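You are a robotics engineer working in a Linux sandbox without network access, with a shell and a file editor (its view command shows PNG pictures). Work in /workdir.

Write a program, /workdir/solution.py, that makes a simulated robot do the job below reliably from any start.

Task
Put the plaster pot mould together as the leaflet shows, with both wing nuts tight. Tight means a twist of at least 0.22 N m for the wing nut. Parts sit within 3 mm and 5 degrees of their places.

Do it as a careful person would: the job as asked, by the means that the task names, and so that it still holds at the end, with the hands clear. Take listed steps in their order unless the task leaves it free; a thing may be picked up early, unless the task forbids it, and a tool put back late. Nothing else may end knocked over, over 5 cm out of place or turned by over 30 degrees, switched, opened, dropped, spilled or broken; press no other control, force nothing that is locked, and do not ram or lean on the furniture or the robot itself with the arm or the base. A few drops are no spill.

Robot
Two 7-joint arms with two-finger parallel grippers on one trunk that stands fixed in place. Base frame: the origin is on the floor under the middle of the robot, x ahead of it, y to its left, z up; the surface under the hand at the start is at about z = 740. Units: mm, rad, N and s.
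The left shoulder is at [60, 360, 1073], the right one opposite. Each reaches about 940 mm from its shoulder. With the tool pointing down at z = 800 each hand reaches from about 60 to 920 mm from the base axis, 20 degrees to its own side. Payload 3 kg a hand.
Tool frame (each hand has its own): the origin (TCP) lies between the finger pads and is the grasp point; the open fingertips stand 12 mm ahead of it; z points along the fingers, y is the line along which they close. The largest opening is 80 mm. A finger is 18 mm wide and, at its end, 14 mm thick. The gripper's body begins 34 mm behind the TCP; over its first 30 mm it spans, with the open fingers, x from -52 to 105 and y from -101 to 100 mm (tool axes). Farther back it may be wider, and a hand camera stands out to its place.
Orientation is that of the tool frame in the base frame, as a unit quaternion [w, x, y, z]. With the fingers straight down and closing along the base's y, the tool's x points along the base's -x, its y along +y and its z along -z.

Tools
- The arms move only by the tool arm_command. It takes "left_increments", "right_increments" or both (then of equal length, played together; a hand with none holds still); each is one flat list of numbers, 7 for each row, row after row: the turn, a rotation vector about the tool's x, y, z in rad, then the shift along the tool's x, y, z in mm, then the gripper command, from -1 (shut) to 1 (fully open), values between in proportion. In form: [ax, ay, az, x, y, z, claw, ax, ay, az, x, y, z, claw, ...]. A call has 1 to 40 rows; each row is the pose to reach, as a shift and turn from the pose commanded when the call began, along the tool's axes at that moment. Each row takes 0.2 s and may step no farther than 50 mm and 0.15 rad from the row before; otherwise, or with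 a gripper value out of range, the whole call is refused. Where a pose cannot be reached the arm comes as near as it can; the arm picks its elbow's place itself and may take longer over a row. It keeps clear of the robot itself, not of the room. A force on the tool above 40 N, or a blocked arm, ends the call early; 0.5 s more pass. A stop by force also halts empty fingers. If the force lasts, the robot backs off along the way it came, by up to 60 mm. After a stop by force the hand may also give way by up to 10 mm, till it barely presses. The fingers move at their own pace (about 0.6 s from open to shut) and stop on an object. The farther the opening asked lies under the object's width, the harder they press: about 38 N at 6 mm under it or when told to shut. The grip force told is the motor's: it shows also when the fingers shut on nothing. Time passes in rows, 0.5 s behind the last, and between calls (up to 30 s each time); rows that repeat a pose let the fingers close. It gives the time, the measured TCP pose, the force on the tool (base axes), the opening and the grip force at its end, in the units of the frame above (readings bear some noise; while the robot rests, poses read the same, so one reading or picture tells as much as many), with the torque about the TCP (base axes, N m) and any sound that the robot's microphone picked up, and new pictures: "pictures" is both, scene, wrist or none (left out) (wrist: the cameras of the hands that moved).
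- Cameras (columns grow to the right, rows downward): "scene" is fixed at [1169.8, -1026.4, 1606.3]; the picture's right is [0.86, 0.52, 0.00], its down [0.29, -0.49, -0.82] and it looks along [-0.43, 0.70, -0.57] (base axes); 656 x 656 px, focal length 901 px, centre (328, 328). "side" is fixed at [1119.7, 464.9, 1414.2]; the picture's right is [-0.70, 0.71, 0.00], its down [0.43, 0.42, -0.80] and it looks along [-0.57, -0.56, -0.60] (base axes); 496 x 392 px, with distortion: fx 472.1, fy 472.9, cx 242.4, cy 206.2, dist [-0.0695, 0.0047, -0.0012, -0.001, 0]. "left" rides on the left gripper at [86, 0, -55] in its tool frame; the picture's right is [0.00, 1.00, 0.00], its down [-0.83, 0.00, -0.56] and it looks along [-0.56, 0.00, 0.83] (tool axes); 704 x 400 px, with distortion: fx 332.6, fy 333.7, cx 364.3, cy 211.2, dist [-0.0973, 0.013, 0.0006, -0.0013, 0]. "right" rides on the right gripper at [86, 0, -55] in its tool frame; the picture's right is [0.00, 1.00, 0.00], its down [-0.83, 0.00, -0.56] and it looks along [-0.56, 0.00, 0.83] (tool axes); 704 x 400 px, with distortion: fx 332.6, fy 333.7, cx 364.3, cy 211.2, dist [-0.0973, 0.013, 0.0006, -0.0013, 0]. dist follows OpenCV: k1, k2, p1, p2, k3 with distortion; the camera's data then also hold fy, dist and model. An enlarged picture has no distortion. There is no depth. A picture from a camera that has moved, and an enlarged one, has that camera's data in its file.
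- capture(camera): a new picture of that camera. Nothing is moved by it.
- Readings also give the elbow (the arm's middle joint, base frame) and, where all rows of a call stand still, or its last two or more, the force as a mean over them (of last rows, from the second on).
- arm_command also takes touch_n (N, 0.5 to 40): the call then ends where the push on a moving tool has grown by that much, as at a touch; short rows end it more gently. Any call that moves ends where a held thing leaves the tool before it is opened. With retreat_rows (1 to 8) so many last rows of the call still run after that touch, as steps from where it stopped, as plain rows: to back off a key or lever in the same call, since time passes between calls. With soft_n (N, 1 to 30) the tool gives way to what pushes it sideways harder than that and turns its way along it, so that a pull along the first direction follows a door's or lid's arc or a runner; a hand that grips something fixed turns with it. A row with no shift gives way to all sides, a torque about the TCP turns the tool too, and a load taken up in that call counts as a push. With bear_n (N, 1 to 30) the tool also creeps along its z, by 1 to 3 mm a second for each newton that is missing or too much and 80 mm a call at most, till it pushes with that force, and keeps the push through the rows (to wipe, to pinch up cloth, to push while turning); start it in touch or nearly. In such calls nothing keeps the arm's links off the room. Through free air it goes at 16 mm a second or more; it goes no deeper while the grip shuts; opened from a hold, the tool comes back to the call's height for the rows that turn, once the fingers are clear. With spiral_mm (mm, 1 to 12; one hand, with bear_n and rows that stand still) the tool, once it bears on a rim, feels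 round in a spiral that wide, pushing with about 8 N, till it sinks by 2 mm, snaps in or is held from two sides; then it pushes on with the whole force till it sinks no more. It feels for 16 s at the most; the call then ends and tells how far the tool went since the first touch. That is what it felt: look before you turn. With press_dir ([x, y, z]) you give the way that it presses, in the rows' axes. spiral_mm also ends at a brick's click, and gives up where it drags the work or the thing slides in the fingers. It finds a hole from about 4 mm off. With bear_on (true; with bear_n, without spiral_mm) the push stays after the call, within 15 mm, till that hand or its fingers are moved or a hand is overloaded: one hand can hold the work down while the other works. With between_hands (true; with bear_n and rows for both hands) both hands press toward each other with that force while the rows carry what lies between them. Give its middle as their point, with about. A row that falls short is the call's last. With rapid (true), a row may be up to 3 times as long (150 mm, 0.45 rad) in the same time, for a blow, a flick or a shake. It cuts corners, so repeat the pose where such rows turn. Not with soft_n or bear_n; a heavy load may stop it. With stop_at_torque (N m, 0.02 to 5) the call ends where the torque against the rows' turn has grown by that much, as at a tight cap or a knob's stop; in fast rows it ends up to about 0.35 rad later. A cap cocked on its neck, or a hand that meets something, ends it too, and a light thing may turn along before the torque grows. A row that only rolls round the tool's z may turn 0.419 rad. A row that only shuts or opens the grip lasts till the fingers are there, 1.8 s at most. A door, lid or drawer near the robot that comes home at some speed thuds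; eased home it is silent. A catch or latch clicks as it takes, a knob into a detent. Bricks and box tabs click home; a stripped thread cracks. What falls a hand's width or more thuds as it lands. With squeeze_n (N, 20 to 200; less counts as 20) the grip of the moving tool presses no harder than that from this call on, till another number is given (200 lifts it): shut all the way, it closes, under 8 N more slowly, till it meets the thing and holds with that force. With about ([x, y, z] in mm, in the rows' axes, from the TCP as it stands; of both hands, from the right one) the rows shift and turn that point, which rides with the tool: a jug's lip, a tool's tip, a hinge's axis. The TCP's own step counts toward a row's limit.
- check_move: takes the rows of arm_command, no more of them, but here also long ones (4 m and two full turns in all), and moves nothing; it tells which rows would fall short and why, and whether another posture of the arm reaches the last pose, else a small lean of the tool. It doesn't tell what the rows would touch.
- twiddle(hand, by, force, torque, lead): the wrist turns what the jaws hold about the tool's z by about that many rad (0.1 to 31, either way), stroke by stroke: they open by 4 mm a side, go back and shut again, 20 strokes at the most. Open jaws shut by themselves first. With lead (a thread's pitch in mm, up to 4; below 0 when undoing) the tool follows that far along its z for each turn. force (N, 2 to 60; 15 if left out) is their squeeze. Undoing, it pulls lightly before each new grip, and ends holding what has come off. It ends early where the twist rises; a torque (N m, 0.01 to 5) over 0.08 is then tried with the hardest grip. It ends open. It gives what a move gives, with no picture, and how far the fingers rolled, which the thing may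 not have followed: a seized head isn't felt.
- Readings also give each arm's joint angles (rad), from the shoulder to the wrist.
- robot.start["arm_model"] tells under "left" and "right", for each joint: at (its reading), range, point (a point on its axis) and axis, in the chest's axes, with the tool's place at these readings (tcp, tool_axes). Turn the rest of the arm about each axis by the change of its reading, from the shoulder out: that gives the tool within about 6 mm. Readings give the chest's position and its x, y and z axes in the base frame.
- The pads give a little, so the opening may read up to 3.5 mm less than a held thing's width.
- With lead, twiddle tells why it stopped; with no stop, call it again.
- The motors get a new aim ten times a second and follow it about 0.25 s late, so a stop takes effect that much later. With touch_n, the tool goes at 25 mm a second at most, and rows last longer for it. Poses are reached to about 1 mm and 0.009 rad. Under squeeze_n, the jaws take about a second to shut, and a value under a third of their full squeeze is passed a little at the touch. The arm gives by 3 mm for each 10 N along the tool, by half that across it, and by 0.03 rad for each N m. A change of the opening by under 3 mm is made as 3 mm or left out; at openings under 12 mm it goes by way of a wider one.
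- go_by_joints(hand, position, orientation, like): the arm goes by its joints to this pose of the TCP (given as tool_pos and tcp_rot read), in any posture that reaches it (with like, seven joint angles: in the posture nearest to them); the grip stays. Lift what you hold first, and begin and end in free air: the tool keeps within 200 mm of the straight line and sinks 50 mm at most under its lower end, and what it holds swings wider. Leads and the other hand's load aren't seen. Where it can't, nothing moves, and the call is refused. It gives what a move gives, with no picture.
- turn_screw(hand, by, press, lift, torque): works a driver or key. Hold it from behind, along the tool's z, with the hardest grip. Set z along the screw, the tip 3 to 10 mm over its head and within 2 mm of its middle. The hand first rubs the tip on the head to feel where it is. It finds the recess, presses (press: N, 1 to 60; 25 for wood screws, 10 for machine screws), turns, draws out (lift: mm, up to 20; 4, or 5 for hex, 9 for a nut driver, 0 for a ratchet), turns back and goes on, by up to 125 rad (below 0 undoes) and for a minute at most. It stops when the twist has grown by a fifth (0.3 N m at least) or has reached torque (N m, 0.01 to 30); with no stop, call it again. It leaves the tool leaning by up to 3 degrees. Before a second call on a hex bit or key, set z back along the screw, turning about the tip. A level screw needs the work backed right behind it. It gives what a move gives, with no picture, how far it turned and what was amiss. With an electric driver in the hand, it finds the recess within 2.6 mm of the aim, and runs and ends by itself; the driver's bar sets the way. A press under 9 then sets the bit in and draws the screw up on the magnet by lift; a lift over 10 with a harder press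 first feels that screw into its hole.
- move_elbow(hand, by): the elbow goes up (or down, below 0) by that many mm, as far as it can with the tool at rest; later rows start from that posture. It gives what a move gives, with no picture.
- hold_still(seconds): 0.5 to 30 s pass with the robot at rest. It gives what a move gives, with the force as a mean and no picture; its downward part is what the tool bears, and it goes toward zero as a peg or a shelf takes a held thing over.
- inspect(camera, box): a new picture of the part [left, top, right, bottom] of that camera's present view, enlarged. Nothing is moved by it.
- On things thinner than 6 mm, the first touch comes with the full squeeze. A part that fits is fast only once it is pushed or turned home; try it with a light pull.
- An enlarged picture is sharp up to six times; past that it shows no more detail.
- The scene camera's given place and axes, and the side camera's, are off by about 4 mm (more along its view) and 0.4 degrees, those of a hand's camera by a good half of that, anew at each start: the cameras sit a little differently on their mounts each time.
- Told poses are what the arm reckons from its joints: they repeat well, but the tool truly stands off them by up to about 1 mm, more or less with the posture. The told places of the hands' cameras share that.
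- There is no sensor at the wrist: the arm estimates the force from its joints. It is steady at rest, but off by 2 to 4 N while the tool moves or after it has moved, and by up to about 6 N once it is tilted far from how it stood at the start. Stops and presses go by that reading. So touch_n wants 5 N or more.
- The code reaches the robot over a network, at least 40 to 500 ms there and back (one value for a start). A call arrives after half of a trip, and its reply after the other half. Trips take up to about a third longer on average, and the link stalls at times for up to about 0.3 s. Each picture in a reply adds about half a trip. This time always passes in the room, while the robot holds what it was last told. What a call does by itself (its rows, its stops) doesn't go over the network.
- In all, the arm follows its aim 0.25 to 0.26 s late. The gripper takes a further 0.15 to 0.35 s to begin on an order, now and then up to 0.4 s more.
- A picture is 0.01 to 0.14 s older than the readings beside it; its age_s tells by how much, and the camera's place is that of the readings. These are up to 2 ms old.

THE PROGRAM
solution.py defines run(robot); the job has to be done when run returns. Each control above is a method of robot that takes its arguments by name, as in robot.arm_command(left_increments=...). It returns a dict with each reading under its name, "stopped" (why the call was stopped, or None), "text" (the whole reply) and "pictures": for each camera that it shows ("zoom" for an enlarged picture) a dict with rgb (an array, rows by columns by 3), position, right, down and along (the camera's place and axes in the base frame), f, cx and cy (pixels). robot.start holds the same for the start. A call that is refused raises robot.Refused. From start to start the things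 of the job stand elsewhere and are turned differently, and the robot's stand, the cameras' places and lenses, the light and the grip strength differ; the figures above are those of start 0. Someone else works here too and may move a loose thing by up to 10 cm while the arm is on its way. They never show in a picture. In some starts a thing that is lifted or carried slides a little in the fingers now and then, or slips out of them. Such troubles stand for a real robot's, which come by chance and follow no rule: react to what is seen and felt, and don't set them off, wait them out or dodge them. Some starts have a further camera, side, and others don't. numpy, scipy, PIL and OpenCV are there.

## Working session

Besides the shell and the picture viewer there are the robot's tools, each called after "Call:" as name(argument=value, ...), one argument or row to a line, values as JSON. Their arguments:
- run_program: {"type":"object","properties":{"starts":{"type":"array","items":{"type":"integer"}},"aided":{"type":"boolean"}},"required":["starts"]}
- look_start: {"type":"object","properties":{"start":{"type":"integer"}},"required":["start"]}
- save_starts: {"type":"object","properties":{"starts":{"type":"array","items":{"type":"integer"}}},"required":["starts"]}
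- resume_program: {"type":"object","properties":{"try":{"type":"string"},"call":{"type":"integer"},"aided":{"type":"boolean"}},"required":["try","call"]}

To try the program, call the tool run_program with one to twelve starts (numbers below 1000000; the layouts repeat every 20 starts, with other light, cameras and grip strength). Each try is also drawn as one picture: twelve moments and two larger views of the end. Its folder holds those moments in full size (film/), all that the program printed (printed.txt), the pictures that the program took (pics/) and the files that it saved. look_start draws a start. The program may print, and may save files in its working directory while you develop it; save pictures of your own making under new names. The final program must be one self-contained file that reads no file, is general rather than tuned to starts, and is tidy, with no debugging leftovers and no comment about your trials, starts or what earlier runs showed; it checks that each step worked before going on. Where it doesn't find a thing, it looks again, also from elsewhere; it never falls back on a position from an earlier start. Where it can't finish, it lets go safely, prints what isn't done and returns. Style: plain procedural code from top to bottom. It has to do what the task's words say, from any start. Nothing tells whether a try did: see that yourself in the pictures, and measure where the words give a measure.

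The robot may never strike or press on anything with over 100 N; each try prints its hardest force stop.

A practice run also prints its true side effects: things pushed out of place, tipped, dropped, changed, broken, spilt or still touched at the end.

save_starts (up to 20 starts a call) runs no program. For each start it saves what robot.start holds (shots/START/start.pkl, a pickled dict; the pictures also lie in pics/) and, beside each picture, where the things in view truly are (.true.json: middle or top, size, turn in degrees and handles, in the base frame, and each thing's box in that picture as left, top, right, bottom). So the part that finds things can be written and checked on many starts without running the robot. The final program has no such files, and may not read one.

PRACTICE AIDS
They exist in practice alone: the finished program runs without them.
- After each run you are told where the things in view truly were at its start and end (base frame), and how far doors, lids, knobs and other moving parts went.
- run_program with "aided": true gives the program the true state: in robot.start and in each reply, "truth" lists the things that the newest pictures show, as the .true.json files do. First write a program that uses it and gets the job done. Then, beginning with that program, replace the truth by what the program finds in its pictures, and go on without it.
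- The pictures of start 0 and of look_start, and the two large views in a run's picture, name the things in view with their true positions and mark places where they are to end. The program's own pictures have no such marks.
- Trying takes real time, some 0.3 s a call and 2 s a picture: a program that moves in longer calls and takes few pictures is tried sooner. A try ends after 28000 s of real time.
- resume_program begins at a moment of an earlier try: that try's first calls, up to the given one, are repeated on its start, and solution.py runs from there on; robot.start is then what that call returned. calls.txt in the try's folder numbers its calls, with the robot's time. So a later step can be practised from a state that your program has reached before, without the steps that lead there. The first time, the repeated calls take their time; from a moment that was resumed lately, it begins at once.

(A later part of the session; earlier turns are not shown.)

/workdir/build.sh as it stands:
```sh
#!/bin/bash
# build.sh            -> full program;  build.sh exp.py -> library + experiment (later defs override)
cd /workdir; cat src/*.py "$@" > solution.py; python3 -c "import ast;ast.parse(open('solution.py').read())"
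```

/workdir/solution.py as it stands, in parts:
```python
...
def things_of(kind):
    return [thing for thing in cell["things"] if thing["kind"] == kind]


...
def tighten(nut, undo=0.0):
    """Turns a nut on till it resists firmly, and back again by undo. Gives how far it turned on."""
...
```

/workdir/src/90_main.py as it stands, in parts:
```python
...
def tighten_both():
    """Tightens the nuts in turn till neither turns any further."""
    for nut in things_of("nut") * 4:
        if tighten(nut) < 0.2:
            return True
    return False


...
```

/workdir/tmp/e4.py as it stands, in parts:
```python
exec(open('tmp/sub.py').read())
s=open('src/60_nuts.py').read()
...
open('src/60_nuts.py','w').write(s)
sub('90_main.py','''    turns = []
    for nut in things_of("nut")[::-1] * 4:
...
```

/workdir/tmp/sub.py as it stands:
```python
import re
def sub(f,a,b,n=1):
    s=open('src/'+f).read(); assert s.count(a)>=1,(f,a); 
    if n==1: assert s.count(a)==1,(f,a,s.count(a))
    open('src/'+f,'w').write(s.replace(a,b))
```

```bash
cd /workdir; python3 - <<'E'
exec(open('tmp/sub.py').read())
sub('90_main.py','''    """Tightens the nuts in turn till neither turns any further."""
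    for nut in things_of("nut") * 4:
        if tighten(nut) < 0.2:
            return True
    return False
''','''    """Tightens the nuts in turn till one turns no further. Each levers the plate against the other, so one is eased at first."""
    first, second = things_of("nut")
    tighten(second, undo=1.4)
    tighten(first)
    return any(tighten(nut) < 0.3 for nut in [second, first] * 3)
''')
E
./build.sh exp_common.py; wc -l solution.py; cat src/20_vision.py src/30_robot.py
```

```text
2028 solution.py


# ---------------------------------------------------------------- fitting models to pictures


def make_view(picture, camera):
    """A picture without distortion, made ready for fitting; camera is its pose."""
    smooth = cv2.GaussianBlur(picture["rgb"].astype(np.float32), (0, 0), 0.9)
    red, green, blue = cv2.split(np.log(smooth + 8))
    return {"rgb": picture["rgb"], "smooth": smooth, "tint": np.dstack([red - green, blue - green, green]),
            "camera": camera, "f": picture["f"], "middle": np.array([picture["cx"], picture["cy"]]) - 0.5,
            "size": np.array(smooth.shape[1::-1]), "blinds": []}


def pixels_of(view, points):
    local = carry(inverse(view["camera"]), points)
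    return view["middle"] + view["f"] * local[..., :2] / np.maximum(local[..., 2:], 1.0)


def inside(view, pixels, margin=3):
    return ((pixels > margin) & (pixels < view["size"] - 1 - margin)).all(-1)


def point_under(view, pixels, height):
    """Where the rays through pixels meet a level plane."""
    flat = (np.asarray(pixels, float) - view["middle"]) / view["f"]
    rays = np.concatenate([flat, np.ones(flat.shape[:-1] + (1,))], -1) @ view["camera"][:3, :3].T
    eye = view["camera"][:3, 3]
    return eye + rays * (height - eye[2]) / np.minimum(rays[..., 2:], -1e-3)


def edges_in_view(model, pose, view, others=(), most=500):
    """The model's edge points that the view shows: points, pixels, normals in the picture, lengths in pixels."""
    eye = view["camera"][:3, 3]
    local_eye = carry(inverse(pose), eye)
    facing = np.einsum("nij,nj->ni", model["normals"], local_eye - model["points"]) > 0
    chosen = np.flatnonzero(np.where(model["crease"], facing.any(1) | model["cut"], facing[:, 0] != facing[:, 1]))
    chosen = chosen[inside(view, pixels_of(view, carry(pose, model["points"][chosen])))]
    stride = max(1, len(chosen) // most)
    chosen = chosen[::stride]
    chosen = chosen[~hidden_by(model, model["points"][chosen], local_eye)]
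    for other, other_pose in [*others, *view["blinds"]]:
        back = inverse(other_pose)
        chosen = chosen[~hidden_by(other, carry(back @ pose, model["points"][chosen]), carry(back, eye))]
    points = carry(pose, model["points"][chosen])
    pixels = pixels_of(view, points)
    along = (pixels_of(view, points + 0.1 * model["tangents"][chosen] @ pose[:3, :3].T) - pixels) * 10
    lengths = np.linalg.norm(along, axis=1) * model["lengths"][chosen] * stride
    return points, pixels, unit(along[:, ::-1] * [1, -1]), lengths


def edge_profiles(view, pixels, normals, reach):
    """The strength of edges that run along the model's, at whole pixels from -reach to reach across them."""
    across = np.arange(-reach - 1, reach + 2)[None, :, None] * normals[:, None]
    along = normals[:, None, ::-1] * [1, -1]
    strips = []
    for step in (-2, 0, 2):
        grid = (pixels[:, None] + across + step * along).astype(np.float32)
        strips.append(cv2.remap(view["smooth"], grid, None, cv2.INTER_LINEAR, borderMode=cv2.BORDER_REPLICATE))
    mean = sum(strips) / 3
    rise = np.linalg.norm(mean[:, 2:] - mean[:, :-2], axis=2) / 2
    drift = np.linalg.norm(strips[2] - strips[0], axis=2)[:, 1:-1] / 4
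    return rise, drift


def edge_peaks(view, pixels, normals, reach):
    """For each edge point the offsets of the picture's edges near it, and how credible each one is."""
    rise, drift = edge_profiles(view, pixels, normals, reach + 1)
    before, here, after = rise[:, :-2], rise[:, 1:-1], rise[:, 2:]
    peak = (here >= before) & (here > after)
    offsets = np.arange(-reach, reach + 1) + np.where(peak, (after - before) / (4 * here - 2 * before - 2 * after + 1e-6), 0)
    aligned = here ** 2 / (here ** 2 + 4 * drift[:, 1:-1] ** 2 + 1e-6)
    return offsets, peak * aligned * here ** 2 / (here ** 2 + 3.0 ** 2)


def fit(model, pose, views, reach, others=(), spread=(20, 20, 20, 0.5, 0.5, 0.5), prior=None):
    """Moves a model till its edges lie on those of the views.

    reach is how many mm off the pose may be. spread tells how far the result may plausibly lie from
    the prior (the given pose if none), along and about the base axes. Gives the pose and its support.
    """
    prior = pose if prior is None else prior
    stiffness = np.diag(1 / np.square(spread))
    while True:
        centre = carry(pose, model["centre"])
        terms, widest = [], 0
        for view in views:
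            points, pixels, normals, lengths = edges_in_view(model, pose, view, others)
            if len(points) < 4:
                continue
            local = carry(inverse(view["camera"]), points)
            scale = view["f"] / local[:, 2:]
            pull = np.column_stack([normals, -(normals * local[:, :2] / local[:, 2:]).sum(1)]) * scale
            pull = pull @ view["camera"][:3, :3].T
            width = float(np.clip(reach * np.median(scale), 3, 60))
            widest = max(widest, width)
            terms.append((np.hstack([pull, np.cross(points - centre, pull)]), np.minimum(lengths, 25) / 25, width,
                          *edge_peaks(view, pixels, normals, int(np.ceil(width)))))
        if not terms:
            return pose, 0.0
        off = np.concatenate([centre - carry(prior, model["centre"]), rotation_of(pose @ inverse(prior))])
        step = np.zeros(6)
        for narrowing in (0.7, 0.6, 0.5, 0.4, 0.33):
            normal_matrix, right_side = stiffness.copy(), -stiffness @ off
            for jacobian, weights, width, offsets, credit in terms:
                sigma = width * narrowing
                likely = credit * np.exp(-0.5 * ((offsets - (jacobian @ step)[:, None]) / sigma) ** 2)
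                best = np.arange(len(likely)), likely.argmax(1)
                weighted = jacobian.T * (weights * likely[best] / sigma ** 2)
                normal_matrix += weighted @ jacobian
                right_side += weighted @ offsets[best]
            step = np.linalg.solve(normal_matrix, right_side)
        pose = shift(step[:3]) @ turn_about(centre, step[3:]) @ pose
        if widest <= 3:
            return pose, support(model, pose, views, others)
        reach *= 0.55


def support(model, pose, views, others=()):
    """The share of the model's visible edges, 0 to 1, on which the views show an edge."""
    found = total = 0.0
    for view in views:
        _, pixels, normals, lengths = edges_in_view(model, pose, view, others)
        if len(pixels):
            offsets, credit = edge_peaks(view, pixels, normals, 3)
            found += lengths @ (credit * np.exp(-0.5 * (offsets / 1.3) ** 2)).max(1)
            total += lengths.sum()
    return found / (total + 20)


# ---------------------------------------------------------------- the robot

HANDS = ("left", "right")
DOWN = np.diag([-1.0, 1, -1, 1])
cell = {}


class Setback(Exception):
    """A step didn't go as planned; it can be tried again after a fresh look."""


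class Unfinished(Exception):
    """The job can't be finished."""


def call(control, **arguments):
    """Runs one of the robot's controls and keeps its readings."""
    reply = getattr(cell["robot"], control)(**arguments)
    cell["readings"].update(reply)
    return reply


def tool_pose(hand):
    w, x, y, z = cell["readings"][hand + "_tcp_rot"]
    pose = shift(cell["readings"][hand + "_tool_pos"])
    pose[:3, :3] = Rotation.from_quat([x, y, z, w]).as_matrix()
    return pose


def opening_of(hand):
    return cell["readings"][hand + "_finger_gap"]


def force_on(hand):
    return np.array(cell["readings"][hand + "_wrist_force"])


def aim_of(hand):
    """The pose that the arm is trying to hold; the tool comes to rest a few tenths of a millimetre off it."""
    return cell["aim"][hand]


def update_aim(hand, poses, stopped):
    """After a move through these poses, weighs where the tool was sent against where it is."""
    here, goal = tool_pose(hand), poses[-1]
    far, off = (np.linalg.norm(pose[:3, 3] - goal[:3, 3]) for pose in (aim_of(hand), here))
    steady = not stopped and far < 60 and (off < 1.5 or angle_between(aim_of(hand), goal) > 0.5)
    cell["aim"][hand] = between(goal, here, 0.35) if steady else here


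def rows_through(hand, poses, openings):
    """The rows that lead from where the tool is through these poses."""
    steps = [inverse(aim_of(hand)) @ pose for pose in poses]
    return [float(n) for step, opening in zip(steps, openings)
            for n in (*rotation_of(step), *step[:3, 3], np.clip(opening / 40 - 1, -1, 1))]


def follow_load(hand):
    """Lets the part that a hand holds go where the hand is, as long as the fingers still feel it."""
    load = cell["load"]
    load["pose"] = tool_pose(hand) @ cell["grasp"]
    if opening_of(hand) < cell["move"]["width"] - 6:
        cell["load"] = None
        load["pose"] = standing(load["kind"], 0 * X, [*middle_of(load)[:2], TABLE], 0)
        raise Setback(f"the {load['kind']} slipped out of the fingers")


def play(hand, poses, openings=None, **options):
    """Takes the tool through the poses, one to a row, with an opening for each or the grip left as it is.

    Gives the reason for a stop, if there was one.
    """
    openings = [cell["opening"][hand]] * len(poses) if openings is None else openings
    cell["opening"][hand] = openings[-1]
    for first in range(0, len(poses), 40):
        rows = rows_through(hand, poses[first:first + 40], openings[first:first + 40])
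        stopped = call("arm_command", **{hand + "_increments": rows}, **options)["stopped"]
        update_aim(hand, poses[first:first + 40], stopped)
        if cell["load"]:
            follow_load(hand)
        if stopped:
            return stopped
    return None


def straight(start, goal, step=30.0, turn_step=0.12):
    """Poses on the straight way from start to goal, no farther apart than the steps."""
    change = inverse(start) @ goal
    count = int(np.ceil(max(np.linalg.norm(change[:3, 3]) / step, np.linalg.norm(rotation_of(change)) / turn_step, 1e-3)))
    return [between(start, goal, (i + 1) / count) for i in range(count)]


def glide(hand, goal, step=30.0, rest=1, **options):
    return play(hand, straight(aim_of(hand), goal, step) + [goal] * rest, **options)


def rolled(start, angle, step=0.4):
    """Poses that turn the tool about its own z."""
    count = int(np.ceil(abs(angle) / step + 1e-6))
    return [start @ turn(Z * angle * (i + 1) / count) for i in range(count)]


def settle_at(hand, goal):
    """Goes to a pose close by and takes out what the arm is left off it."""
    for _ in range(3):
        if glide(hand, goal, step=12):
            raise Setback("the hand met something on its way")
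        off = goal[:3, 3] - tool_pose(hand)[:3, 3]
        if np.linalg.norm(off * [1, 1, 0.3]) < 0.55 and angle_between(tool_pose(hand), goal) < 0.008:
            break


def press_to(hand, goal, force=7.0, step=3.0):
    """Moves gently till the goal or a touch. Gives how far short of the goal the tool is."""
    for _ in range(5):
        before = tool_pose(hand)
        stopped = glide(hand, goal, step, touch_n=force)
        if not stopped or np.linalg.norm(tool_pose(hand)[:3, 3] - before[:3, 3]) < 1.0:
            break
    return np.linalg.norm(tool_pose(hand)[:3, 3] - goal[:3, 3])


def set_opening(hand, opening):
    play(hand, [aim_of(hand)] * 2, [opening] * 2)


def take_view(hand, points, margin=4.0):
    """An enlarged picture from the hand's camera that shows these points; None if they are out of its sight."""
    lens = cell["robot"].start["pictures"][hand]
    height, width = lens["rgb"].shape[:2]
    tool = tool_pose(hand)
    camera = tool @ cell["mount"][hand]
    local = carry(inverse(camera), points)
    local = local[local[:, 2] > 15]
    if not len(local):
        return None
    flat = np.clip(local[:, :2] / local[:, 2:], -1.3, 1.3)
    k1, k2 = lens.get("dist", (0, 0))[:2]
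    square = (flat ** 2).sum(1, keepdims=True)
    pixels = [lens["cx"], lens["cy"]] + lens["f"] * flat * (1 + k1 * square + k2 * square ** 2)
    border = margin * lens["f"] / np.median(local[:, 2])
    low, high = np.maximum(pixels.min(0) - border, 0), np.minimum(pixels.max(0) + border, [width, height])
    if (high - low < 8).any():
        return None
    half = np.array([width, height]) / 2 * max(1 / 6, *((high - low) / [width, height]))
    middle = np.clip((low + high) / 2, half, [width, height] - half)
    reply = call("inspect", camera=hand, box=[float(n) for n in (*(middle - half), *(middle + half))])
    view = make_view(reply["pictures"]["zoom"], camera)
    view.update(hand=hand, blinds=fingers_at(tool, opening_of(hand)))
    return view


def told_mount(hand):
    """The camera's pose in the tool frame as the robot tells it at the start."""
    lens = cell["robot"].start["pictures"][hand]
    camera = shift(lens["position"])
    camera[:3, :3] = Rotation.from_matrix(np.column_stack([lens["right"], lens["down"], lens["along"]])).as_matrix()
    return inverse(tool_pose(hand)) @ camera


def calibrate_camera(hand):
    """Finds how the camera really sits on the hand from where it sees the open fingers. Tells whether it could."""
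    tool = tool_pose(hand)
    views = [take_view(hand, carry(tool, box((-9, 9), (k * 40, k * 55), (-5, 12))), margin=6) for k in BOTH]
    for view in views:
        view["camera"], view["blinds"] = cell["mount"][hand], []
    edges = make_wire([[(x, k * (opening_of(hand) / 2 + y), z) for x, y, z in line] for k in BOTH for line in FINGER_EDGES])
    spread = (2, 2, 2, 0.003, 0.003, 0.003)
    fits = [fit(edges, shift([x, y, z]), views, 2.0, spread=spread, prior=np.eye(4))
            for x in (-3, 0, 3) for y in (-1.5, 1.5) for z in (-3, 0, 3)]
    seen, quality = max(fits, key=lambda result: result[1])
    if quality > 0.5:
        cell["mount"][hand] = inverse(seen) @ cell["mount"][hand]
    note("calibrate", q=quality)
    return quality > 0.5
```

Call:
run_program(
  starts=[20,22,23,26,32,33,21,24,29,31,35,37],
  aided=true,
)

```text
start 20: the program ran to its end; ended at 1103 s after 548 calls; force stops 0; side effects: none; picture: runs/039_start20/film.png
truly, at the start (base frame, mm): mould base middle [640.0, -78.0, 794.0], turned -5.0 degrees; plaster foot piece middle [593.0, -438.0, 763.0], turned -101.0 degrees; drain pin middle [487.0, -309.0, 764.0], turned 93.0 degrees; plaster side piece middle [476.0, -396.0, 774.0], turned 59.0 degrees; drain pin middle [548.0, -211.0, 746.0], turned 6.0 degrees; plaster side piece middle [760.0, 119.0, 754.0], turned 94.0 degrees; pouring plate middle [515.0, 160.0, 767.0], turned 90.0 degrees; wing nut middle [609.0, 124.0, 760.0], turned -103.0 degrees; wing nut middle [593.0, 232.0, 760.0], turned 133.0 degrees; ware board middle [590.0, 160.0, 750.0], turned 90.0 degrees; ware board middle [601.0, -340.0, 752.0], turned 95.0 degrees; leaflet middle [344.0, -80.0, 873.0], turned 90.0 degrees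; tea towel middle [617.0, 454.0, 758.0], its own corners [[624.0, 440.0, 741.0], [670.0, 546.0, 745.0], [662.0, 539.0, 754.0], [509.0, 378.0, 741.0]], 30% lying open
truly, at the end (base frame, mm): mould base middle [639.0, -79.0, 794.0], turned -6.0 degrees; plaster foot piece middle [639.0, -79.0, 774.0], turned 174.0 degrees; drain pin middle [616.0, -76.0, 785.0], turned -27.0 degrees; plaster side piece middle [640.0, -64.0, 808.0], turned -6.0 degrees; drain pin middle [663.0, -81.0, 785.0], turned 121.0 degrees; plaster side piece middle [637.0, -93.0, 808.0], turned 174.0 degrees; pouring plate middle [639.0, -79.0, 834.0], turned 174.0 degrees; wing nut middle [560.0, -71.0, 851.0], turned 25.0 degrees; wing nut middle [719.0, -87.0, 851.0], turned -155.0 degrees; tea towel middle [617.0, 454.0, 758.0], its own corners [[624.0, 440.0, 741.0], [670.0, 546.0, 745.0], [662.0, 539.0, 754.0], [509.0, 378.0, 741.0]], 30% lying open; ware board middle [601.0, -340.0, 752.0], turned 95.0 degrees; leaflet middle [421.0, 830.0, 873.0], turned 90.0 degrees
truly, parts that move: pink mailer left inner wall turns from 90 (shut) to 0 (open) degrees: 0 at the start, 0 to 0 on the way, 0 at the end; pink mailer left lid wing turns from 90 (shut) to 0 (open) degrees: 0 at the start, 0 to 0 on the way, 0 at the end; pink mailer left wall top turns from 90 (shut) to 0 (open) degrees: 0 at the start, 0 to 0 on the way, 0 at the end; pink mailer left back ear turns from 90 (shut) to 0 (open) degrees: 0 at the start, 0 to 0 on the way, 0 at the end; pink mailer left outer wall turns from 90 (shut) to 0 (open) degrees: -0 at the start, -0 to -0 on the way, -0 at the end
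Trying again: the pin slipped out of the fingers.
Trying again: the pin is no longer where it was.
The mould is put together and both wing nuts are tight.

start 22: the program ran to its end; ended at 1011 s after 537 calls; force stops 0; side effects: none; picture: runs/039_start22/film.png
truly, at the start (base frame, mm): mould base middle [631.0, 170.0, 794.0], turned 14.0 degrees; plaster foot piece middle [698.0, 391.0, 763.0], turned -88.0 degrees; drain pin middle [571.0, 296.0, 746.0], turned 80.0 degrees; plaster side piece middle [825.0, 478.0, 774.0], turned -115.0 degrees; drain pin middle [654.0, 471.0, 764.0], turned 62.0 degrees; plaster side piece middle [673.0, -47.0, 775.0], turned 53.0 degrees; pouring plate middle [774.0, -108.0, 767.0], turned -92.0 degrees; wing nut middle [620.0, -237.0, 748.0], turned 0.0 degrees; wing nut middle [554.0, -114.0, 748.0], turned 86.0 degrees; ware board middle [699.0, -105.0, 750.0], turned -92.0 degrees; ware board middle [703.0, 391.0, 752.0], turned -88.0 degrees
truly, at the end (base frame, mm): mould base middle [632.0, 168.0, 794.0], turned 12.0 degrees; plaster foot piece middle [633.0, 168.0, 774.0], turned -168.0 degrees; drain pin middle [656.0, 173.0, 785.0], turned 90.0 degrees; plaster side piece middle [630.0, 182.0, 808.0], turned 12.0 degrees; drain pin middle [609.0, 163.0, 785.0], turned 156.0 degrees; plaster side piece middle [636.0, 154.0, 808.0], turned -168.0 degrees; pouring plate middle [633.0, 168.0, 834.0], turned -168.0 degrees; wing nut middle [711.0, 185.0, 851.0], turned -138.0 degrees; wing nut middle [554.0, 152.0, 851.0], turned 42.0 degrees; pink mailer left inner wall middle [460.0, -593.0, 741.0], turned to 0.0 degrees (shut 90.0, open 0.0); pink mailer left wall top middle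 [460.0, -628.0, 741.0], turned to 0.0 degrees (shut 90.0, open 0.0); pink mailer left outer wall middle [460.0, -664.0, 741.0], turned to -0.0 degrees (shut 90.0, open 0.0); pink mailer left back ear middle [545.0, -676.0, 741.0], turned to 0.0 degrees (shut 90.0, open 0.0); pink mailer left front ear middle [374.0, -676.0, 741.0], turned to -0.0 degrees (shut 90.0, open 0.0); tea towel middle [683.0, -404.0, 758.0], its own corners [[676.0, -391.0, 741.0], [630.0, -496.0, 745.0], [639.0, -489.0, 754.0], [791.0, -328.0, 741.0]], 30% lying open; pink mailer left lid wing middle [631.0, -684.0, 741.0], turned to 0.0 degrees (shut 90.0, open 0.0)
truly, parts that move: pink mailer left inner wall turns from 90 (shut) to 0 (open) degrees: 0 at the start, 0 to 0 on the way, 0 at the end; pink mailer left outer wall turns from 90 (shut) to 0 (open) degrees: -0 at the start, -0 to -0 on the way, -0 at the end; pink mailer left back ear turns from 90 (shut) to 0 (open) degrees: 0 at the start, 0 to 0 on the way, 0 at the end; pink mailer left lid wing turns from 90 (shut) to 0 (open) degrees: 0 at the start, 0 to 0 on the way, 0 at the end; pink mailer left wall top turns from 90 (shut) to 0 (open) degrees: 0 at the start, 0 to 0 on the way, 0 at the end; pink mailer left front ear turns from 90 (shut) to 0 (open) degrees: -0 at the start, -0 to -0 on the way, -0 at the end
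The mould is put together and both wing nuts are tight.

start 23: the program ran to its end; ended at 1095 s after 549 calls; force stops 0; side effects: none; picture: runs/039_start23/film.png
truly, at the start (base frame, mm): mould base middle [643.0, 30.0, 794.0], turned 20.0 degrees; plaster foot piece middle [657.0, 287.0, 763.0], turned -87.0 degrees; drain pin middle [646.0, 416.0, 746.0], turned -170.0 degrees; plaster side piece middle [536.0, 207.0, 774.0], turned 125.0 degrees; drain pin middle [717.0, 196.0, 764.0], turned -127.0 degrees; plaster side piece middle [612.0, -189.0, 775.0], turned 47.0 degrees; pouring plate middle [722.0, -222.0, 767.0], turned -91.0 degrees; wing nut middle [532.0, -240.0, 760.0], turned 169.0 degrees; wing nut middle [573.0, -353.0, 748.0], turned -179.0 degrees; ware board middle [662.0, 287.0, 752.0], turned -87.0 degrees; ware board middle [647.0, -221.0, 750.0], turned -91.0 degrees; tea towel middle [633.0, -504.0, 758.0], its own corners [[626.0, -490.0, 741.0], [580.0, -596.0, 745.0], [589.0, -589.0, 754.0], [742.0, -428.0, 741.0]], 30% lying open; leaflet middle [913.0, 71.0, 873.0], turned -91.0 degrees
truly, at the end (base frame, mm): mould base middle [650.0, 19.0, 794.0], turned 11.0 degrees; plaster foot piece middle [649.0, 19.0, 774.0], turned 10.0 degrees; drain pin middle [673.0, 23.0, 785.0], turned -68.0 degrees; plaster side piece middle [647.0, 33.0, 808.0], turned 11.0 degrees; drain pin middle [626.0, 15.0, 785.0], turned -36.0 degrees; plaster side piece middle [652.0, 4.0, 808.0], turned -169.0 degrees; pouring plate middle [650.0, 19.0, 834.0], turned -169.0 degrees; wing nut middle [571.0, 4.0, 851.0], turned -169.0 degrees; wing nut middle [728.0, 33.0, 851.0], turned 15.0 degrees; tea towel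 middle [633.0, -504.0, 758.0], its own corners [[626.0, -490.0, 741.0], [580.0, -596.0, 745.0], [589.0, -589.0, 754.0], [742.0, -428.0, 741.0]], 30% lying open; pink mailer left inner wall middle [410.0, -693.0, 741.0], turned to 0.0 degrees (shut 90.0, open 0.0); pink mailer left wall top middle [410.0, -728.0, 741.0], turned to 0.0 degrees (shut 90.0, open 0.0); pink mailer left outer wall middle [410.0, -764.0, 741.0], turned to -0.0 degrees (shut 90.0, open 0.0); pink mailer left back ear middle [495.0, -776.0, 741.0], turned to 0.0 degrees (shut 90.0, open 0.0); ware board middle [663.0, 287.0, 752.0], turned -87.0 degrees
truly, parts that move: pink mailer left inner wall turns from 90 (shut) to 0 (open) degrees: 0 at the start, 0 to 0 on the way, 0 at the end; pink mailer left wall top turns from 90 (shut) to 0 (open) degrees: 0 at the start, 0 to 0 on the way, 0 at the end; pink mailer left outer wall turns from 90 (shut) to 0 (open) degrees: -0 at the start, -0 to -0 on the way, -0 at the end; pink mailer left lid wing turns from 90 (shut) to 0 (open) degrees: 0 at the start, 0 to 0 on the way, 0 at the end; pink mailer left back ear turns from 90 (shut) to 0 (open) degrees: 0 at the start, 0 to 0 on the way, 0 at the end
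Trying again: a wing nut isn't to be seen on its stud.
The mould is put together and both wing nuts are tight.

start 26: the program ran to its end; ended at 1128 s after 530 calls; force stops 0; side effects: none; picture: runs/039_start26/film.png
truly, at the start (base frame, mm): mould base middle [649.0, 134.0, 794.0], turned 14.0 degrees; plaster foot piece middle [704.0, 404.0, 763.0], turned -87.0 degrees; drain pin middle [585.0, 487.0, 764.0], turned -14.0 degrees; plaster side piece middle [790.0, 348.0, 775.0], turned -104.0 degrees; drain pin middle [787.0, 507.0, 764.0], turned 12.0 degrees; plaster side piece middle [598.0, -133.0, 775.0], turned 5.0 degrees; pouring plate middle [785.0, -110.0, 767.0], turned -90.0 degrees; wing nut middle [565.0, -206.0, 748.0], turned -91.0 degrees; wing nut middle [640.0, -214.0, 760.0], turned -132.0 degrees; ware board middle [709.0, 404.0, 752.0], turned -87.0 degrees; ware board middle [710.0, -110.0, 750.0], turned -90.0 degrees
truly, at the end (base frame, mm): mould base middle [649.0, 134.0, 794.0], turned 14.0 degrees; plaster foot piece middle [650.0, 134.0, 774.0], turned 14.0 degrees; drain pin middle [673.0, 139.0, 785.0], turned -61.0 degrees; plaster side piece middle [646.0, 148.0, 808.0], turned 14.0 degrees; drain pin middle [626.0, 128.0, 785.0], turned 31.0 degrees; plaster side piece middle [653.0, 120.0, 808.0], turned -167.0 degrees; pouring plate middle [650.0, 134.0, 834.0], turned -166.0 degrees; wing nut middle [779.0, 150.0, 748.0], turned 129.0 degrees; wing nut middle [572.0, 115.0, 852.0], turned -43.0 degrees; pink mailer left inner wall middle [460.0, -593.0, 741.0], turned to 0.0 degrees (shut 90.0, open 0.0); pink mailer left wall top middle [460.0, -628.0, 741.0], turned to 0.0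 degrees (shut 90.0, open 0.0); pink mailer left outer wall middle [460.0, -664.0, 741.0], turned to -0.0 degrees (shut 90.0, open 0.0); pink mailer left back ear middle [545.0, -676.0, 741.0], turned to 0.0 degrees (shut 90.0, open 0.0); pink mailer left front ear middle [375.0, -676.0, 741.0], turned to -0.0 degrees (shut 90.0, open 0.0); tea towel middle [683.0, -404.0, 758.0], its own corners [[676.0, -390.0, 741.0], [630.0, -496.0, 745.0], [639.0, -489.0, 754.0], [791.0, -328.0, 741.0]], 30% lying open; pink mailer left lid wing middle [631.0, -684.0, 741.0], turned to 0.0 degrees (shut 90.0, open 0.0)
truly, parts that move: pink mailer left inner wall turns from 90 (shut) to 0 (open) degrees: 0 at the start, 0 to 0 on the way, 0 at the end; pink mailer left wall top turns from 90 (shut) to 0 (open) degrees: 0 at the start, 0 to 0 on the way, 0 at the end; pink mailer left outer wall turns from 90 (shut) to 0 (open) degrees: -0 at the start, -0 to -0 on the way, -0 at the end; pink mailer left back ear turns from 90 (shut) to 0 (open) degrees: 0 at the start, 0 to 0 on the way, 0 at the end; pink mailer left front ear turns from 90 (shut) to 0 (open) degrees: -0 at the start, -0 to -0 on the way, -0 at the end; pink mailer left lid wing turns from 90 (shut) to 0 (open) degrees: 0 at the start, 0 to 0 on the way, 0 at the end
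Trying again: a wing nut isn't to be seen on its stud.
Trying again: a wing nut isn't to be seen on its stud.
Trying again: there is no way to grip the nut.
Trying again: there is no way to grip the nut.
Trying again: there is no way to grip the nut.
Trying again: there is no way to grip the nut.
Trying again: there is no way to grip the nut.
Stopped, because it went wrong too often.
Not done: putting on a nut, tightening the wing nuts.

start 32: the program ran to its end; ended at 961 s after 499 calls; force stops 0; side effects: none; picture: runs/039_start32/film.png
truly, at the start (base frame, mm): mould base middle [656.0, -3.0, 794.0], turned -75.0 degrees; plaster foot piece middle [658.0, 259.0, 763.0], turned -89.0 degrees; drain pin middle [549.0, 173.0, 764.0], turned -78.0 degrees; plaster side piece middle [687.0, 356.0, 775.0], turned -8.0 degrees; drain pin middle [767.0, 170.0, 764.0], turned 137.0 degrees; plaster side piece middle [577.0, -267.0, 775.0], turned -29.0 degrees; pouring plate middle [735.0, -260.0, 767.0], turned -90.0 degrees; wing nut middle [627.0, -389.0, 748.0], turned -11.0 degrees; wing nut middle [547.0, -357.0, 760.0], turned -112.0 degrees; ware board middle [660.0, -260.0, 750.0], turned -90.0 degrees; ware board middle [663.0, 259.0, 752.0], turned -89.0 degrees; tea towel middle [633.0, -554.0, 758.0], its own corners [[626.0, -541.0, 741.0], [580.0, -646.0, 745.0], [589.0, -639.0, 754.0], [741.0, -478.0, 741.0]], 30% lying open; leaflet middle [919.0, 77.0, 873.0], turned -90.0 degrees
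truly, at the end (base frame, mm): mould base middle [658.0, -1.0, 794.0], turned -78.0 degrees; plaster foot piece middle [658.0, -1.0, 774.0], turned -78.0 degrees; drain pin middle [653.0, 22.0, 785.0], turned -57.0 degrees; plaster side piece middle [673.0, 1.0, 808.0], turned -78.0 degrees; drain pin middle [664.0, -25.0, 785.0], turned 123.0 degrees; plaster side piece middle [644.0, -5.0, 808.0], turned 102.0 degrees; pouring plate middle [658.0, -2.0, 834.0], turned -78.0 degrees; wing nut middle [641.0, 77.0, 851.0], turned 3.0 degrees; wing nut middle [675.0, -80.0, 851.0], turned 12.0 degrees; tea towel middle [633.0, -554.0, 758.0], its own corners [[626.0, -541.0, 741.0], [580.0, -646.0, 745.0], [589.0, -639.0, 754.0], [741.0, -478.0, 741.0]], 30% lying open; pink mailer left inner wall middle [410.0, -743.0, 741.0], turned to 0.0 degrees (shut 90.0, open 0.0)
truly, parts that move: pink mailer left lid wing turns from 90 (shut) to 0 (open) degrees: 0 at the start, 0 to 0 on the way, 0 at the end; pink mailer left inner wall turns from 90 (shut) to 0 (open) degrees: 0 at the start, 0 to 0 on the way, 0 at the end
The mould is put together and both wing nuts are tight.

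start 33: the program ran to its end; ended at 1050 s after 475 calls; force stops 0; side effects: none; picture: runs/039_start33/film.png
truly, at the start (base frame, mm): mould base middle [600.0, -9.0, 794.0], turned -15.0 degrees; plaster foot piece middle [536.0, -168.0, 763.0], turned -177.0 degrees; drain pin middle [676.0, -172.0, 764.0], turned -122.0 degrees; plaster side piece middle [489.0, -288.0, 775.0], turned 44.0 degrees; drain pin middle [567.0, -304.0, 764.0], turned -146.0 degrees; plaster side piece middle [606.0, 379.0, 774.0], turned 107.0 degrees; pouring plate middle [515.0, 260.0, 767.0], turned 90.0 degrees; wing nut middle [457.0, 327.0, 754.0], turned 96.0 degrees; wing nut middle [646.0, 250.0, 760.0], turned 16.0 degrees; ware board middle [590.0, -250.0, 752.0], turned 90.0 degrees; ware board middle [590.0, 260.0, 750.0], turned 90.0 degrees; leaflet middle [342.0, 53.0, 873.0], turned 93.0 degrees; tea towel middle [617.0, 554.0, 758.0], its own corners [[624.0, 540.0, 741.0], [670.0, 646.0, 745.0], [662.0, 639.0, 754.0], [509.0, 478.0, 741.0]], 30% lying open
truly, at the end (base frame, mm): mould base middle [600.0, -8.0, 794.0], turned -14.0 degrees; plaster foot piece middle [601.0, -8.0, 774.0], turned 166.0 degrees; drain pin middle [624.0, -14.0, 785.0], turned -61.0 degrees; plaster side piece middle [605.0, 6.0, 808.0], turned -14.0 degrees; drain pin middle [577.0, -2.0, 785.0], turned -120.0 degrees; plaster side piece middle [598.0, -22.0, 808.0], turned 166.0 degrees; pouring plate middle [601.0, -8.0, 834.0], turned 166.0 degrees; wing nut middle [678.0, -28.0, 851.0], turned -151.0 degrees; wing nut middle [523.0, 11.0, 851.0], turned 6.0 degrees; tea towel middle [617.0, 554.0, 758.0], its own corners [[624.0, 540.0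, 741.0], [670.0, 646.0, 745.0], [662.0, 639.0, 754.0], [509.0, 478.0, 741.0]], 30% lying open; ware board middle [590.0, 260.0, 750.0], turned 90.0 degrees; ware board middle [590.0, -250.0, 752.0], turned 90.0 degrees
truly, parts that move: pink mailer left inner wall turns from 90 (shut) to 0 (open) degrees: 0 at the start, 0 to 0 on the way, 0 at the end
The mould is put together and both wing nuts are tight.

start 21: the program ran to its end; ended at 822 s after 445 calls; force stops 0; side effects: none; picture: runs/039_start21/film.png
truly, at the start (base frame, mm): mould base middle [630.0, 0.0, 794.0], turned 89.0 degrees; plaster foot piece middle [594.0, -240.0, 763.0], turned 89.0 degrees; drain pin middle [637.0, -361.0, 755.0], turned -99.0 degrees; plaster side piece middle [488.0, -269.0, 775.0], turned -100.0 degrees; drain pin middle [714.0, -332.0, 755.0], turned 25.0 degrees; plaster side piece middle [611.0, 288.0, 775.0], turned 98.0 degrees; pouring plate middle [531.0, 277.0, 767.0], turned 98.0 degrees; wing nut middle [674.0, 215.0, 760.0], turned -156.0 degrees; wing nut middle [667.0, 275.0, 760.0], turned -109.0 degrees; ware board middle [589.0, -240.0, 752.0], turned 89.0 degrees; leaflet middle [316.0, -41.0, 873.0], turned 91.0 degrees; ware board middle [606.0, 288.0, 750.0], turned 98.0 degrees
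truly, at the end (base frame, mm): mould base middle [630.0, 0.0, 794.0], turned 89.0 degrees; plaster foot piece middle [630.0, 0.0, 774.0], turned 89.0 degrees; drain pin middle [631.0, 24.0, 785.0], turned -47.0 degrees; plaster side piece middle [645.0, 0.0, 808.0], turned -91.0 degrees; drain pin middle [630.0, -24.0, 785.0], turned 49.0 degrees; plaster side piece middle [615.0, 0.0, 808.0], turned 89.0 degrees; pouring plate middle [630.0, 0.0, 834.0], turned 90.0 degrees; wing nut middle [631.0, 80.0, 851.0], turned -157.0 degrees; wing nut middle [629.0, -80.0, 851.0], turned 27.0 degrees; tea towel middle [617.0, 554.0, 758.0], its own corners [[624.0, 540.0, 741.0], [670.0, 646.0, 745.0], [662.0, 639.0, 754.0], [509.0, 478.0, 741.0]], 30% lying open; ware board middle [606.0, 288.0, 750.0], turned 98.0 degrees; ware board middle [589.0, -240.0, 752.0], turned 89.0 degrees
The mould is put together and both wing nuts are tight.

start 24: the program ran to its end; ended at 1046 s after 493 calls; force stops 0; side effects: none; picture: runs/039_start24/film.png
truly, at the start (base frame, mm): mould base middle [656.0, 71.0, 794.0], turned 11.0 degrees; plaster foot piece middle [649.0, 396.0, 763.0], turned -47.0 degrees; drain pin middle [554.0, 365.0, 764.0], turned 10.0 degrees; plaster side piece middle [762.0, 374.0, 775.0], turned -113.0 degrees; drain pin middle [529.0, 256.0, 755.0], turned -146.0 degrees; plaster side piece middle [574.0, -246.0, 775.0], turned -9.0 degrees; pouring plate middle [722.0, -170.0, 767.0], turned -78.0 degrees; wing nut middle [575.0, -134.0, 760.0], turned 106.0 degrees; wing nut middle [616.0, -347.0, 751.0], turned 83.0 degrees; ware board middle [648.0, -185.0, 750.0], turned -78.0 degrees; ware board middle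 [660.0, 300.0, 752.0], turned -90.0 degrees; tea towel middle [633.0, -504.0, 758.0], its own corners [[626.0, -491.0, 741.0], [580.0, -596.0, 745.0], [589.0, -589.0, 754.0], [741.0, -428.0, 741.0]], 30% lying open
truly, at the end (base frame, mm): mould base middle [655.0, 71.0, 794.0], turned 11.0 degrees; plaster foot piece middle [655.0, 71.0, 774.0], turned 11.0 degrees; drain pin middle [631.0, 67.0, 785.0], turned 74.0 degrees; plaster side piece middle [657.0, 57.0, 808.0], turned -168.0 degrees; drain pin middle [678.0, 76.0, 785.0], turned 113.0 degrees; plaster side piece middle [652.0, 85.0, 808.0], turned 12.0 degrees; pouring plate middle [655.0, 71.0, 834.0], turned -169.0 degrees; wing nut middle [576.0, 55.0, 851.0], turned 175.0 degrees; wing nut middle [733.0, 87.0, 851.0], turned -136.0 degrees; tea towel middle [633.0, -504.0, 758.0], its own corners [[626.0, -491.0, 741.0], [580.0, -596.0, 745.0], [589.0, -589.0, 754.0], [741.0, -428.0, 741.0]], 30% lying open; pink mailer left inner wall middle [410.0, -693.0, 741.0], turned to 0.0 degrees (shut 90.0, open 0.0); pink mailer left wall top middle [410.0, -728.0, 741.0], turned to 0.0 degrees (shut 90.0, open 0.0); ware board middle [660.0, 300.0, 752.0], turned -90.0 degrees; pink mailer left outer wall middle [410.0, -764.0, 741.0], turned to -0.0 degrees (shut 90.0, open 0.0); pink mailer left back ear middle [495.0, -776.0, 741.0], turned to 0.0 degrees (shut 90.0, open 0.0)
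truly, parts that move: pink mailer left inner wall turns from 90 (shut) to 0 (open) degrees: 0 at the start, 0 to 0 on the way, 0 at the end; pink mailer left wall top turns from 90 (shut) to 0 (open) degrees: 0 at the start, 0 to 0 on the way, 0 at the end; pink mailer left outer wall turns from 90 (shut) to 0 (open) degrees: -0 at the start, -0 to -0 on the way, -0 at the end; pink mailer left back ear turns from 90 (shut) to 0 (open) degrees: 0 at the start, 0 to 0 on the way, 0 at the end
Trying again: the nut is no longer where it was.
The mould is put together and both wing nuts are tight.

start 29: the program ran to its end; ended at 824 s after 439 calls; force stops 0; side effects: none; picture: runs/039_start29/film.png
truly, at the start (base frame, mm): mould base middle [610.0, 20.0, 794.0], turned 151.0 degrees; plaster foot piece middle [657.0, 289.0, 763.0], turned -93.0 degrees; drain pin middle [562.0, 370.0, 764.0], turned 82.0 degrees; plaster side piece middle [742.0, 257.0, 775.0], turned -102.0 degrees; drain pin middle [556.0, 239.0, 764.0], turned -164.0 degrees; plaster side piece middle [645.0, -229.0, 775.0], turned -92.0 degrees; pouring plate middle [725.0, -231.0, 767.0], turned -92.0 degrees; wing nut middle [586.0, -255.0, 760.0], turned -10.0 degrees; wing nut middle [529.0, -328.0, 760.0], turned 49.0 degrees; ware board middle [650.0, -229.0, 750.0], turned -92.0 degrees; ware board middle [662.0, 289.0, 752.0], turned -93.0 degrees; tea towel middle [633.0, -504.0, 758.0], its own corners [[626.0, -490.0, 741.0], [580.0, -596.0, 745.0], [589.0, -589.0, 754.0], [742.0, -428.0, 741.0]], 30% lying open
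truly, at the end (base frame, mm): mould base middle [611.0, 22.0, 794.0], turned 150.0 degrees; plaster foot piece middle [611.0, 22.0, 774.0], turned 151.0 degrees; drain pin middle [590.0, 34.0, 785.0], turned 119.0 degrees; plaster side piece middle [618.0, 35.0, 808.0], turned -30.0 degrees; drain pin middle [632.0, 10.0, 785.0], turned 159.0 degrees; plaster side piece middle [604.0, 10.0, 808.0], turned 150.0 degrees; pouring plate middle [611.0, 23.0, 834.0], turned -30.0 degrees; wing nut middle [541.0, 62.0, 851.0], turned 172.0 degrees; wing nut middle [681.0, -17.0, 851.0], turned 180.0 degrees; tea towel middle [633.0, -504.0, 758.0], its own corners [[626.0, -490.0, 741.0], [580.0, -596.0, 745.0], [589.0, -589.0, 754.0], [742.0, -428.0, 741.0]], 30% lying open; pink mailer left inner wall middle [410.0, -693.0, 741.0], turned to 0.0 degrees (shut 90.0, open 0.0); pink mailer left wall top middle [410.0, -728.0, 741.0], turned to 0.0 degrees (shut 90.0, open 0.0); pink mailer left outer wall middle [410.0, -764.0, 741.0], turned to -0.0 degrees (shut 90.0, open 0.0); ware board middle [662.0, 289.0, 752.0], turned -93.0 degrees; pink mailer left back ear middle [495.0, -776.0, 741.0], turned to 0.0 degrees (shut 90.0, open 0.0)
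truly, parts that move: pink mailer left inner wall turns from 90 (shut) to 0 (open) degrees: 0 at the start, 0 to 0 on the way, 0 at the end; pink mailer left wall top turns from 90 (shut) to 0 (open) degrees: 0 at the start, 0 to 0 on the way, 0 at the end; pink mailer left outer wall turns from 90 (shut) to 0 (open) degrees: -0 at the start, -0 to -0 on the way, -0 at the end; pink mailer left back ear turns from 90 (shut) to 0 (open) degrees: 0 at the start, 0 to 0 on the way, 0 at the end
The mould is put together and both wing nuts are tight.

start 31: the program ran to its end; ended at 705 s after 324 calls; force stops 0; side effects: none; picture: runs/039_start31/film.png
truly, at the start (base frame, mm): mould base middle [633.0, 39.0, 794.0], turned -150.0 degrees; plaster foot piece middle [640.0, 289.0, 763.0], turned -92.0 degrees; drain pin middle [595.0, 410.0, 755.0], turned -96.0 degrees; plaster side piece middle [726.0, 315.0, 775.0], turned -99.0 degrees; drain pin middle [774.0, 320.0, 755.0], turned 20.0 degrees; plaster side piece middle [644.0, -194.0, 775.0], turned 87.0 degrees; pouring plate middle [738.0, -216.0, 767.0], turned -91.0 degrees; wing nut middle [653.0, -316.0, 760.0], turned 156.0 degrees; wing nut middle [569.0, -144.0, 760.0], turned 106.0 degrees; ware board middle [663.0, -215.0, 750.0], turned -91.0 degrees; ware board middle [645.0, 289.0, 752.0], turned -92.0 degrees
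truly, at the end (base frame, mm): mould base middle [632.0, 38.0, 794.0], turned -150.0 degrees; plaster foot piece middle [632.0, 38.0, 774.0], turned -150.0 degrees; drain pin middle [611.0, 26.0, 785.0], turned -85.0 degrees; plaster side piece middle [640.0, 25.0, 808.0], turned -150.0 degrees; drain pin middle [653.0, 50.0, 785.0], turned 56.0 degrees; plaster side piece middle [625.0, 51.0, 808.0], turned 30.0 degrees; pouring plate middle [632.0, 38.0, 834.0], turned -150.0 degrees; wing nut middle [653.0, -316.0, 760.0], turned 156.0 degrees; wing nut middle [508.0, 12.0, 752.0], turned -59.0 degrees; tea towel middle [633.0, -504.0, 758.0], its own corners [[626.0, -490.0, 741.0], [580.0, -596.0, 745.0], [589.0, -589.0, 754.0], [742.0, -428.0, 741.0]], 30% lying open; pink mailer left inner wall middle [410.0, -693.0, 741.0], turned to 0.0 degrees (shut 90.0, open 0.0); pink mailer left wall top middle [410.0, -728.0, 741.0], turned to 0.0 degrees (shut 90.0, open 0.0); ware board middle [645.0, 289.0, 752.0], turned -92.0 degrees; pink mailer left outer wall middle [410.0, -764.0, 741.0], turned to -0.0 degrees (shut 90.0, open 0.0); pink mailer left back ear middle [495.0, -776.0, 741.0], turned to 0.0 degrees (shut 90.0, open 0.0)
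truly, parts that move: pink mailer left inner wall turns from 90 (shut) to 0 (open) degrees: 0 at the start, 0 to 0 on the way, 0 at the end; pink mailer left wall top turns from 90 (shut) to 0 (open) degrees: 0 at the start, 0 to 0 on the way, 0 at the end; pink mailer left outer wall turns from 90 (shut) to 0 (open) degrees: -0 at the start, -0 to -0 on the way, -0 at the end; pink mailer left back ear turns from 90 (shut) to 0 (open) degrees: 0 at the start, 0 to 0 on the way, 0 at the end
Trying again: a wing nut isn't to be seen on its stud.
Trying again: there is no way to grip the nut.
Trying again: there is no way to grip the nut.
Trying again: there is no way to grip the nut.
Trying again: there is no way to grip the nut.
Trying again: there is no way to grip the nut.
Trying again: there is no way to grip the nut.
Trying again: there is no way to grip the nut.
Trying again: there is no way to grip the nut.
Trying again: there is no way to grip the nut.
Stopped, because it went wrong too often.
Not done: putting on a nut, putting on a nut, tightening the wing nuts.

start 35: the program ran to its end; ended at 1017 s after 480 calls; force stops 0; side effects: none; picture: runs/039_start35/film.png
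truly, at the start (base frame, mm): mould base middle [665.0, -27.0, 794.0], turned -180.0 degrees; plaster foot piece middle [639.0, 243.0, 763.0], turned -85.0 degrees; drain pin middle [662.0, 340.0, 764.0], turned 16.0 degrees; plaster side piece middle [719.0, 250.0, 775.0], turned 95.0 degrees; drain pin middle [681.0, 164.0, 764.0], turned 89.0 degrees; plaster side piece middle [632.0, -196.0, 775.0], turned -108.0 degrees; pouring plate middle [735.0, -260.0, 767.0], turned -90.0 degrees; wing nut middle [541.0, -223.0, 760.0], turned -76.0 degrees; wing nut middle [543.0, -401.0, 751.0], turned -177.0 degrees; ware board middle [644.0, 244.0, 752.0], turned -85.0 degrees; ware board middle [660.0, -260.0, 750.0], turned -90.0 degrees; tea towel middle [633.0, -554.0, 758.0], its own corners [[626.0, -541.0, 741.0], [580.0, -646.0, 745.0], [589.0, -639.0, 754.0], [741.0, -478.0, 741.0]], 30% lying open
truly, at the end (base frame, mm): mould base middle [664.0, -28.0, 794.0], turned -180.0 degrees; plaster foot piece middle [664.0, -28.0, 774.0], turned 0.0 degrees; drain pin middle [689.0, -28.0, 785.0], turned -70.0 degrees; plaster side piece middle [664.0, -14.0, 808.0], turned 0.0 degrees; drain pin middle [641.0, -28.0, 785.0], turned 73.0 degrees; plaster side piece middle [664.0, -43.0, 808.0], turned -180.0 degrees; pouring plate middle [664.0, -28.0, 834.0], turned -180.0 degrees; wing nut middle [584.0, -28.0, 851.0], turned -5.0 degrees; wing nut middle [744.0, -28.0, 851.0], turned 5.0 degrees; tea towel middle [633.0, -554.0, 758.0], its own corners [[626.0, -541.0, 741.0], [580.0, -646.0, 745.0], [589.0, -639.0, 754.0], [741.0, -478.0, 741.0]], 30% lying open; pink mailer left inner wall middle [410.0, -743.0, 741.0], turned to 0.0 degrees (shut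 90.0, open 0.0)
truly, parts that move: pink mailer left inner wall turns from 90 (shut) to 0 (open) degrees: 0 at the start, 0 to 0 on the way, 0 at the end; pink mailer left wall top turns from 90 (shut) to 0 (open) degrees: 0 at the start, 0 to 0 on the way, 0 at the end; pink mailer left back ear turns from 90 (shut) to 0 (open) degrees: 0 at the start, 0 to 0 on the way, 0 at the end; pink mailer left outer wall turns from 90 (shut) to 0 (open) degrees: -0 at the start, -0 to -0 on the way, -0 at the end; pink mailer left lid wing turns from 90 (shut) to 0 (open) degrees: 0 at the start, 0 to 0 on the way, 0 at the end
Trying again: the pin slipped out of the fingers.
Trying again: the side slipped out of the fingers.
The mould is put together and both wing nuts are tight.

start 37: the program ran to its end; ended at 400 s after 148 calls; force stops 0; side effects: none; picture: runs/039_start37/film.png
truly, at the start (base frame, mm): mould base middle [666.0, 134.0, 794.0], turned -88.0 degrees; plaster foot piece middle [655.0, 400.0, 763.0], turned -90.0 degrees; drain pin middle [718.0, 438.0, 764.0], turned 160.0 degrees; plaster side piece middle [752.0, 323.0, 775.0], turned 76.0 degrees; drain pin middle [647.0, 481.0, 764.0], turned 172.0 degrees; plaster side piece middle [655.0, -110.0, 775.0], turned -90.0 degrees; pouring plate middle [735.0, -110.0, 767.0], turned -90.0 degrees; wing nut middle [618.0, -251.0, 751.0], turned 131.0 degrees; wing nut middle [546.0, -101.0, 760.0], turned -170.0 degrees; ware board middle [660.0, 400.0, 752.0], turned -90.0 degrees; leaflet middle [899.0, 265.0, 873.0], turned -91.0 degrees; ware board middle [660.0, -110.0, 750.0], turned -90.0 degrees
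truly, at the end (base frame, mm): mould base middle [666.0, 134.0, 794.0], turned -88.0 degrees; plaster foot piece middle [655.0, 400.0, 763.0], turned -90.0 degrees; drain pin middle [718.0, 438.0, 764.0], turned 160.0 degrees; plaster side piece middle [752.0, 323.0, 775.0], turned 76.0 degrees; drain pin middle [647.0, 481.0, 764.0], turned 172.0 degrees; plaster side piece middle [655.0, -110.0, 775.0], turned -90.0 degrees; pouring plate middle [735.0, -110.0, 767.0], turned -90.0 degrees; wing nut middle [618.0, -251.0, 751.0], turned 131.0 degrees; wing nut middle [546.0, -101.0, 760.0], turned -170.0 degrees; pink mailer left inner wall middle [410.0, -593.0, 741.0], turned to 0.0 degrees (shut 90.0, open 0.0); pink mailer left wall top middle [410.0, -628.0, 741.0], turned to 0.0 degrees (shut 90.0, open 0.0); tea towel middle [633.0, -404.0, 758.0], its own corners [[626.0, -391.0, 741.0], [580.0, -496.0, 745.0], [589.0, -489.0, 754.0], [741.0, -328.0, 741.0]], 30% lying open; pink mailer left outer wall middle [410.0, -664.0, 741.0], turned to -0.0 degrees (shut 90.0, open 0.0); pink mailer left back ear middle [495.0, -676.0, 741.0], turned to 0.0 degrees (shut 90.0, open 0.0); ware board middle [660.0, 400.0, 752.0], turned -90.0 degrees; pink mailer left lid wing middle [581.0, -684.0, 741.0], turned to 0.0 degrees (shut 90.0, open 0.0)
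truly, parts that move: pink mailer left inner wall turns from 90 (shut) to 0 (open) degrees: 0 at the start, 0 to 0 on the way, 0 at the end; pink mailer left wall top turns from 90 (shut) to 0 (open) degrees: 0 at the start, 0 to 0 on the way, 0 at the end; pink mailer left outer wall turns from 90 (shut) to 0 (open) degrees: -0 at the start, -0 to -0 on the way, -0 at the end; pink mailer left back ear turns from 90 (shut) to 0 (open) degrees: 0 at the start, 0 to 0 on the way, 0 at the end; pink mailer left lid wing turns from 90 (shut) to 0 (open) degrees: 0 at the start, 0 to 0 on the way, 0 at the end
Stopped, because the foot is nowhere to be seen.
Not done: putting on a foot, putting on a pin, putting on a pin, putting on a side, putting on a side, putting on a plate, putting on a nut, putting on a nut, tightening the wing nuts.
```

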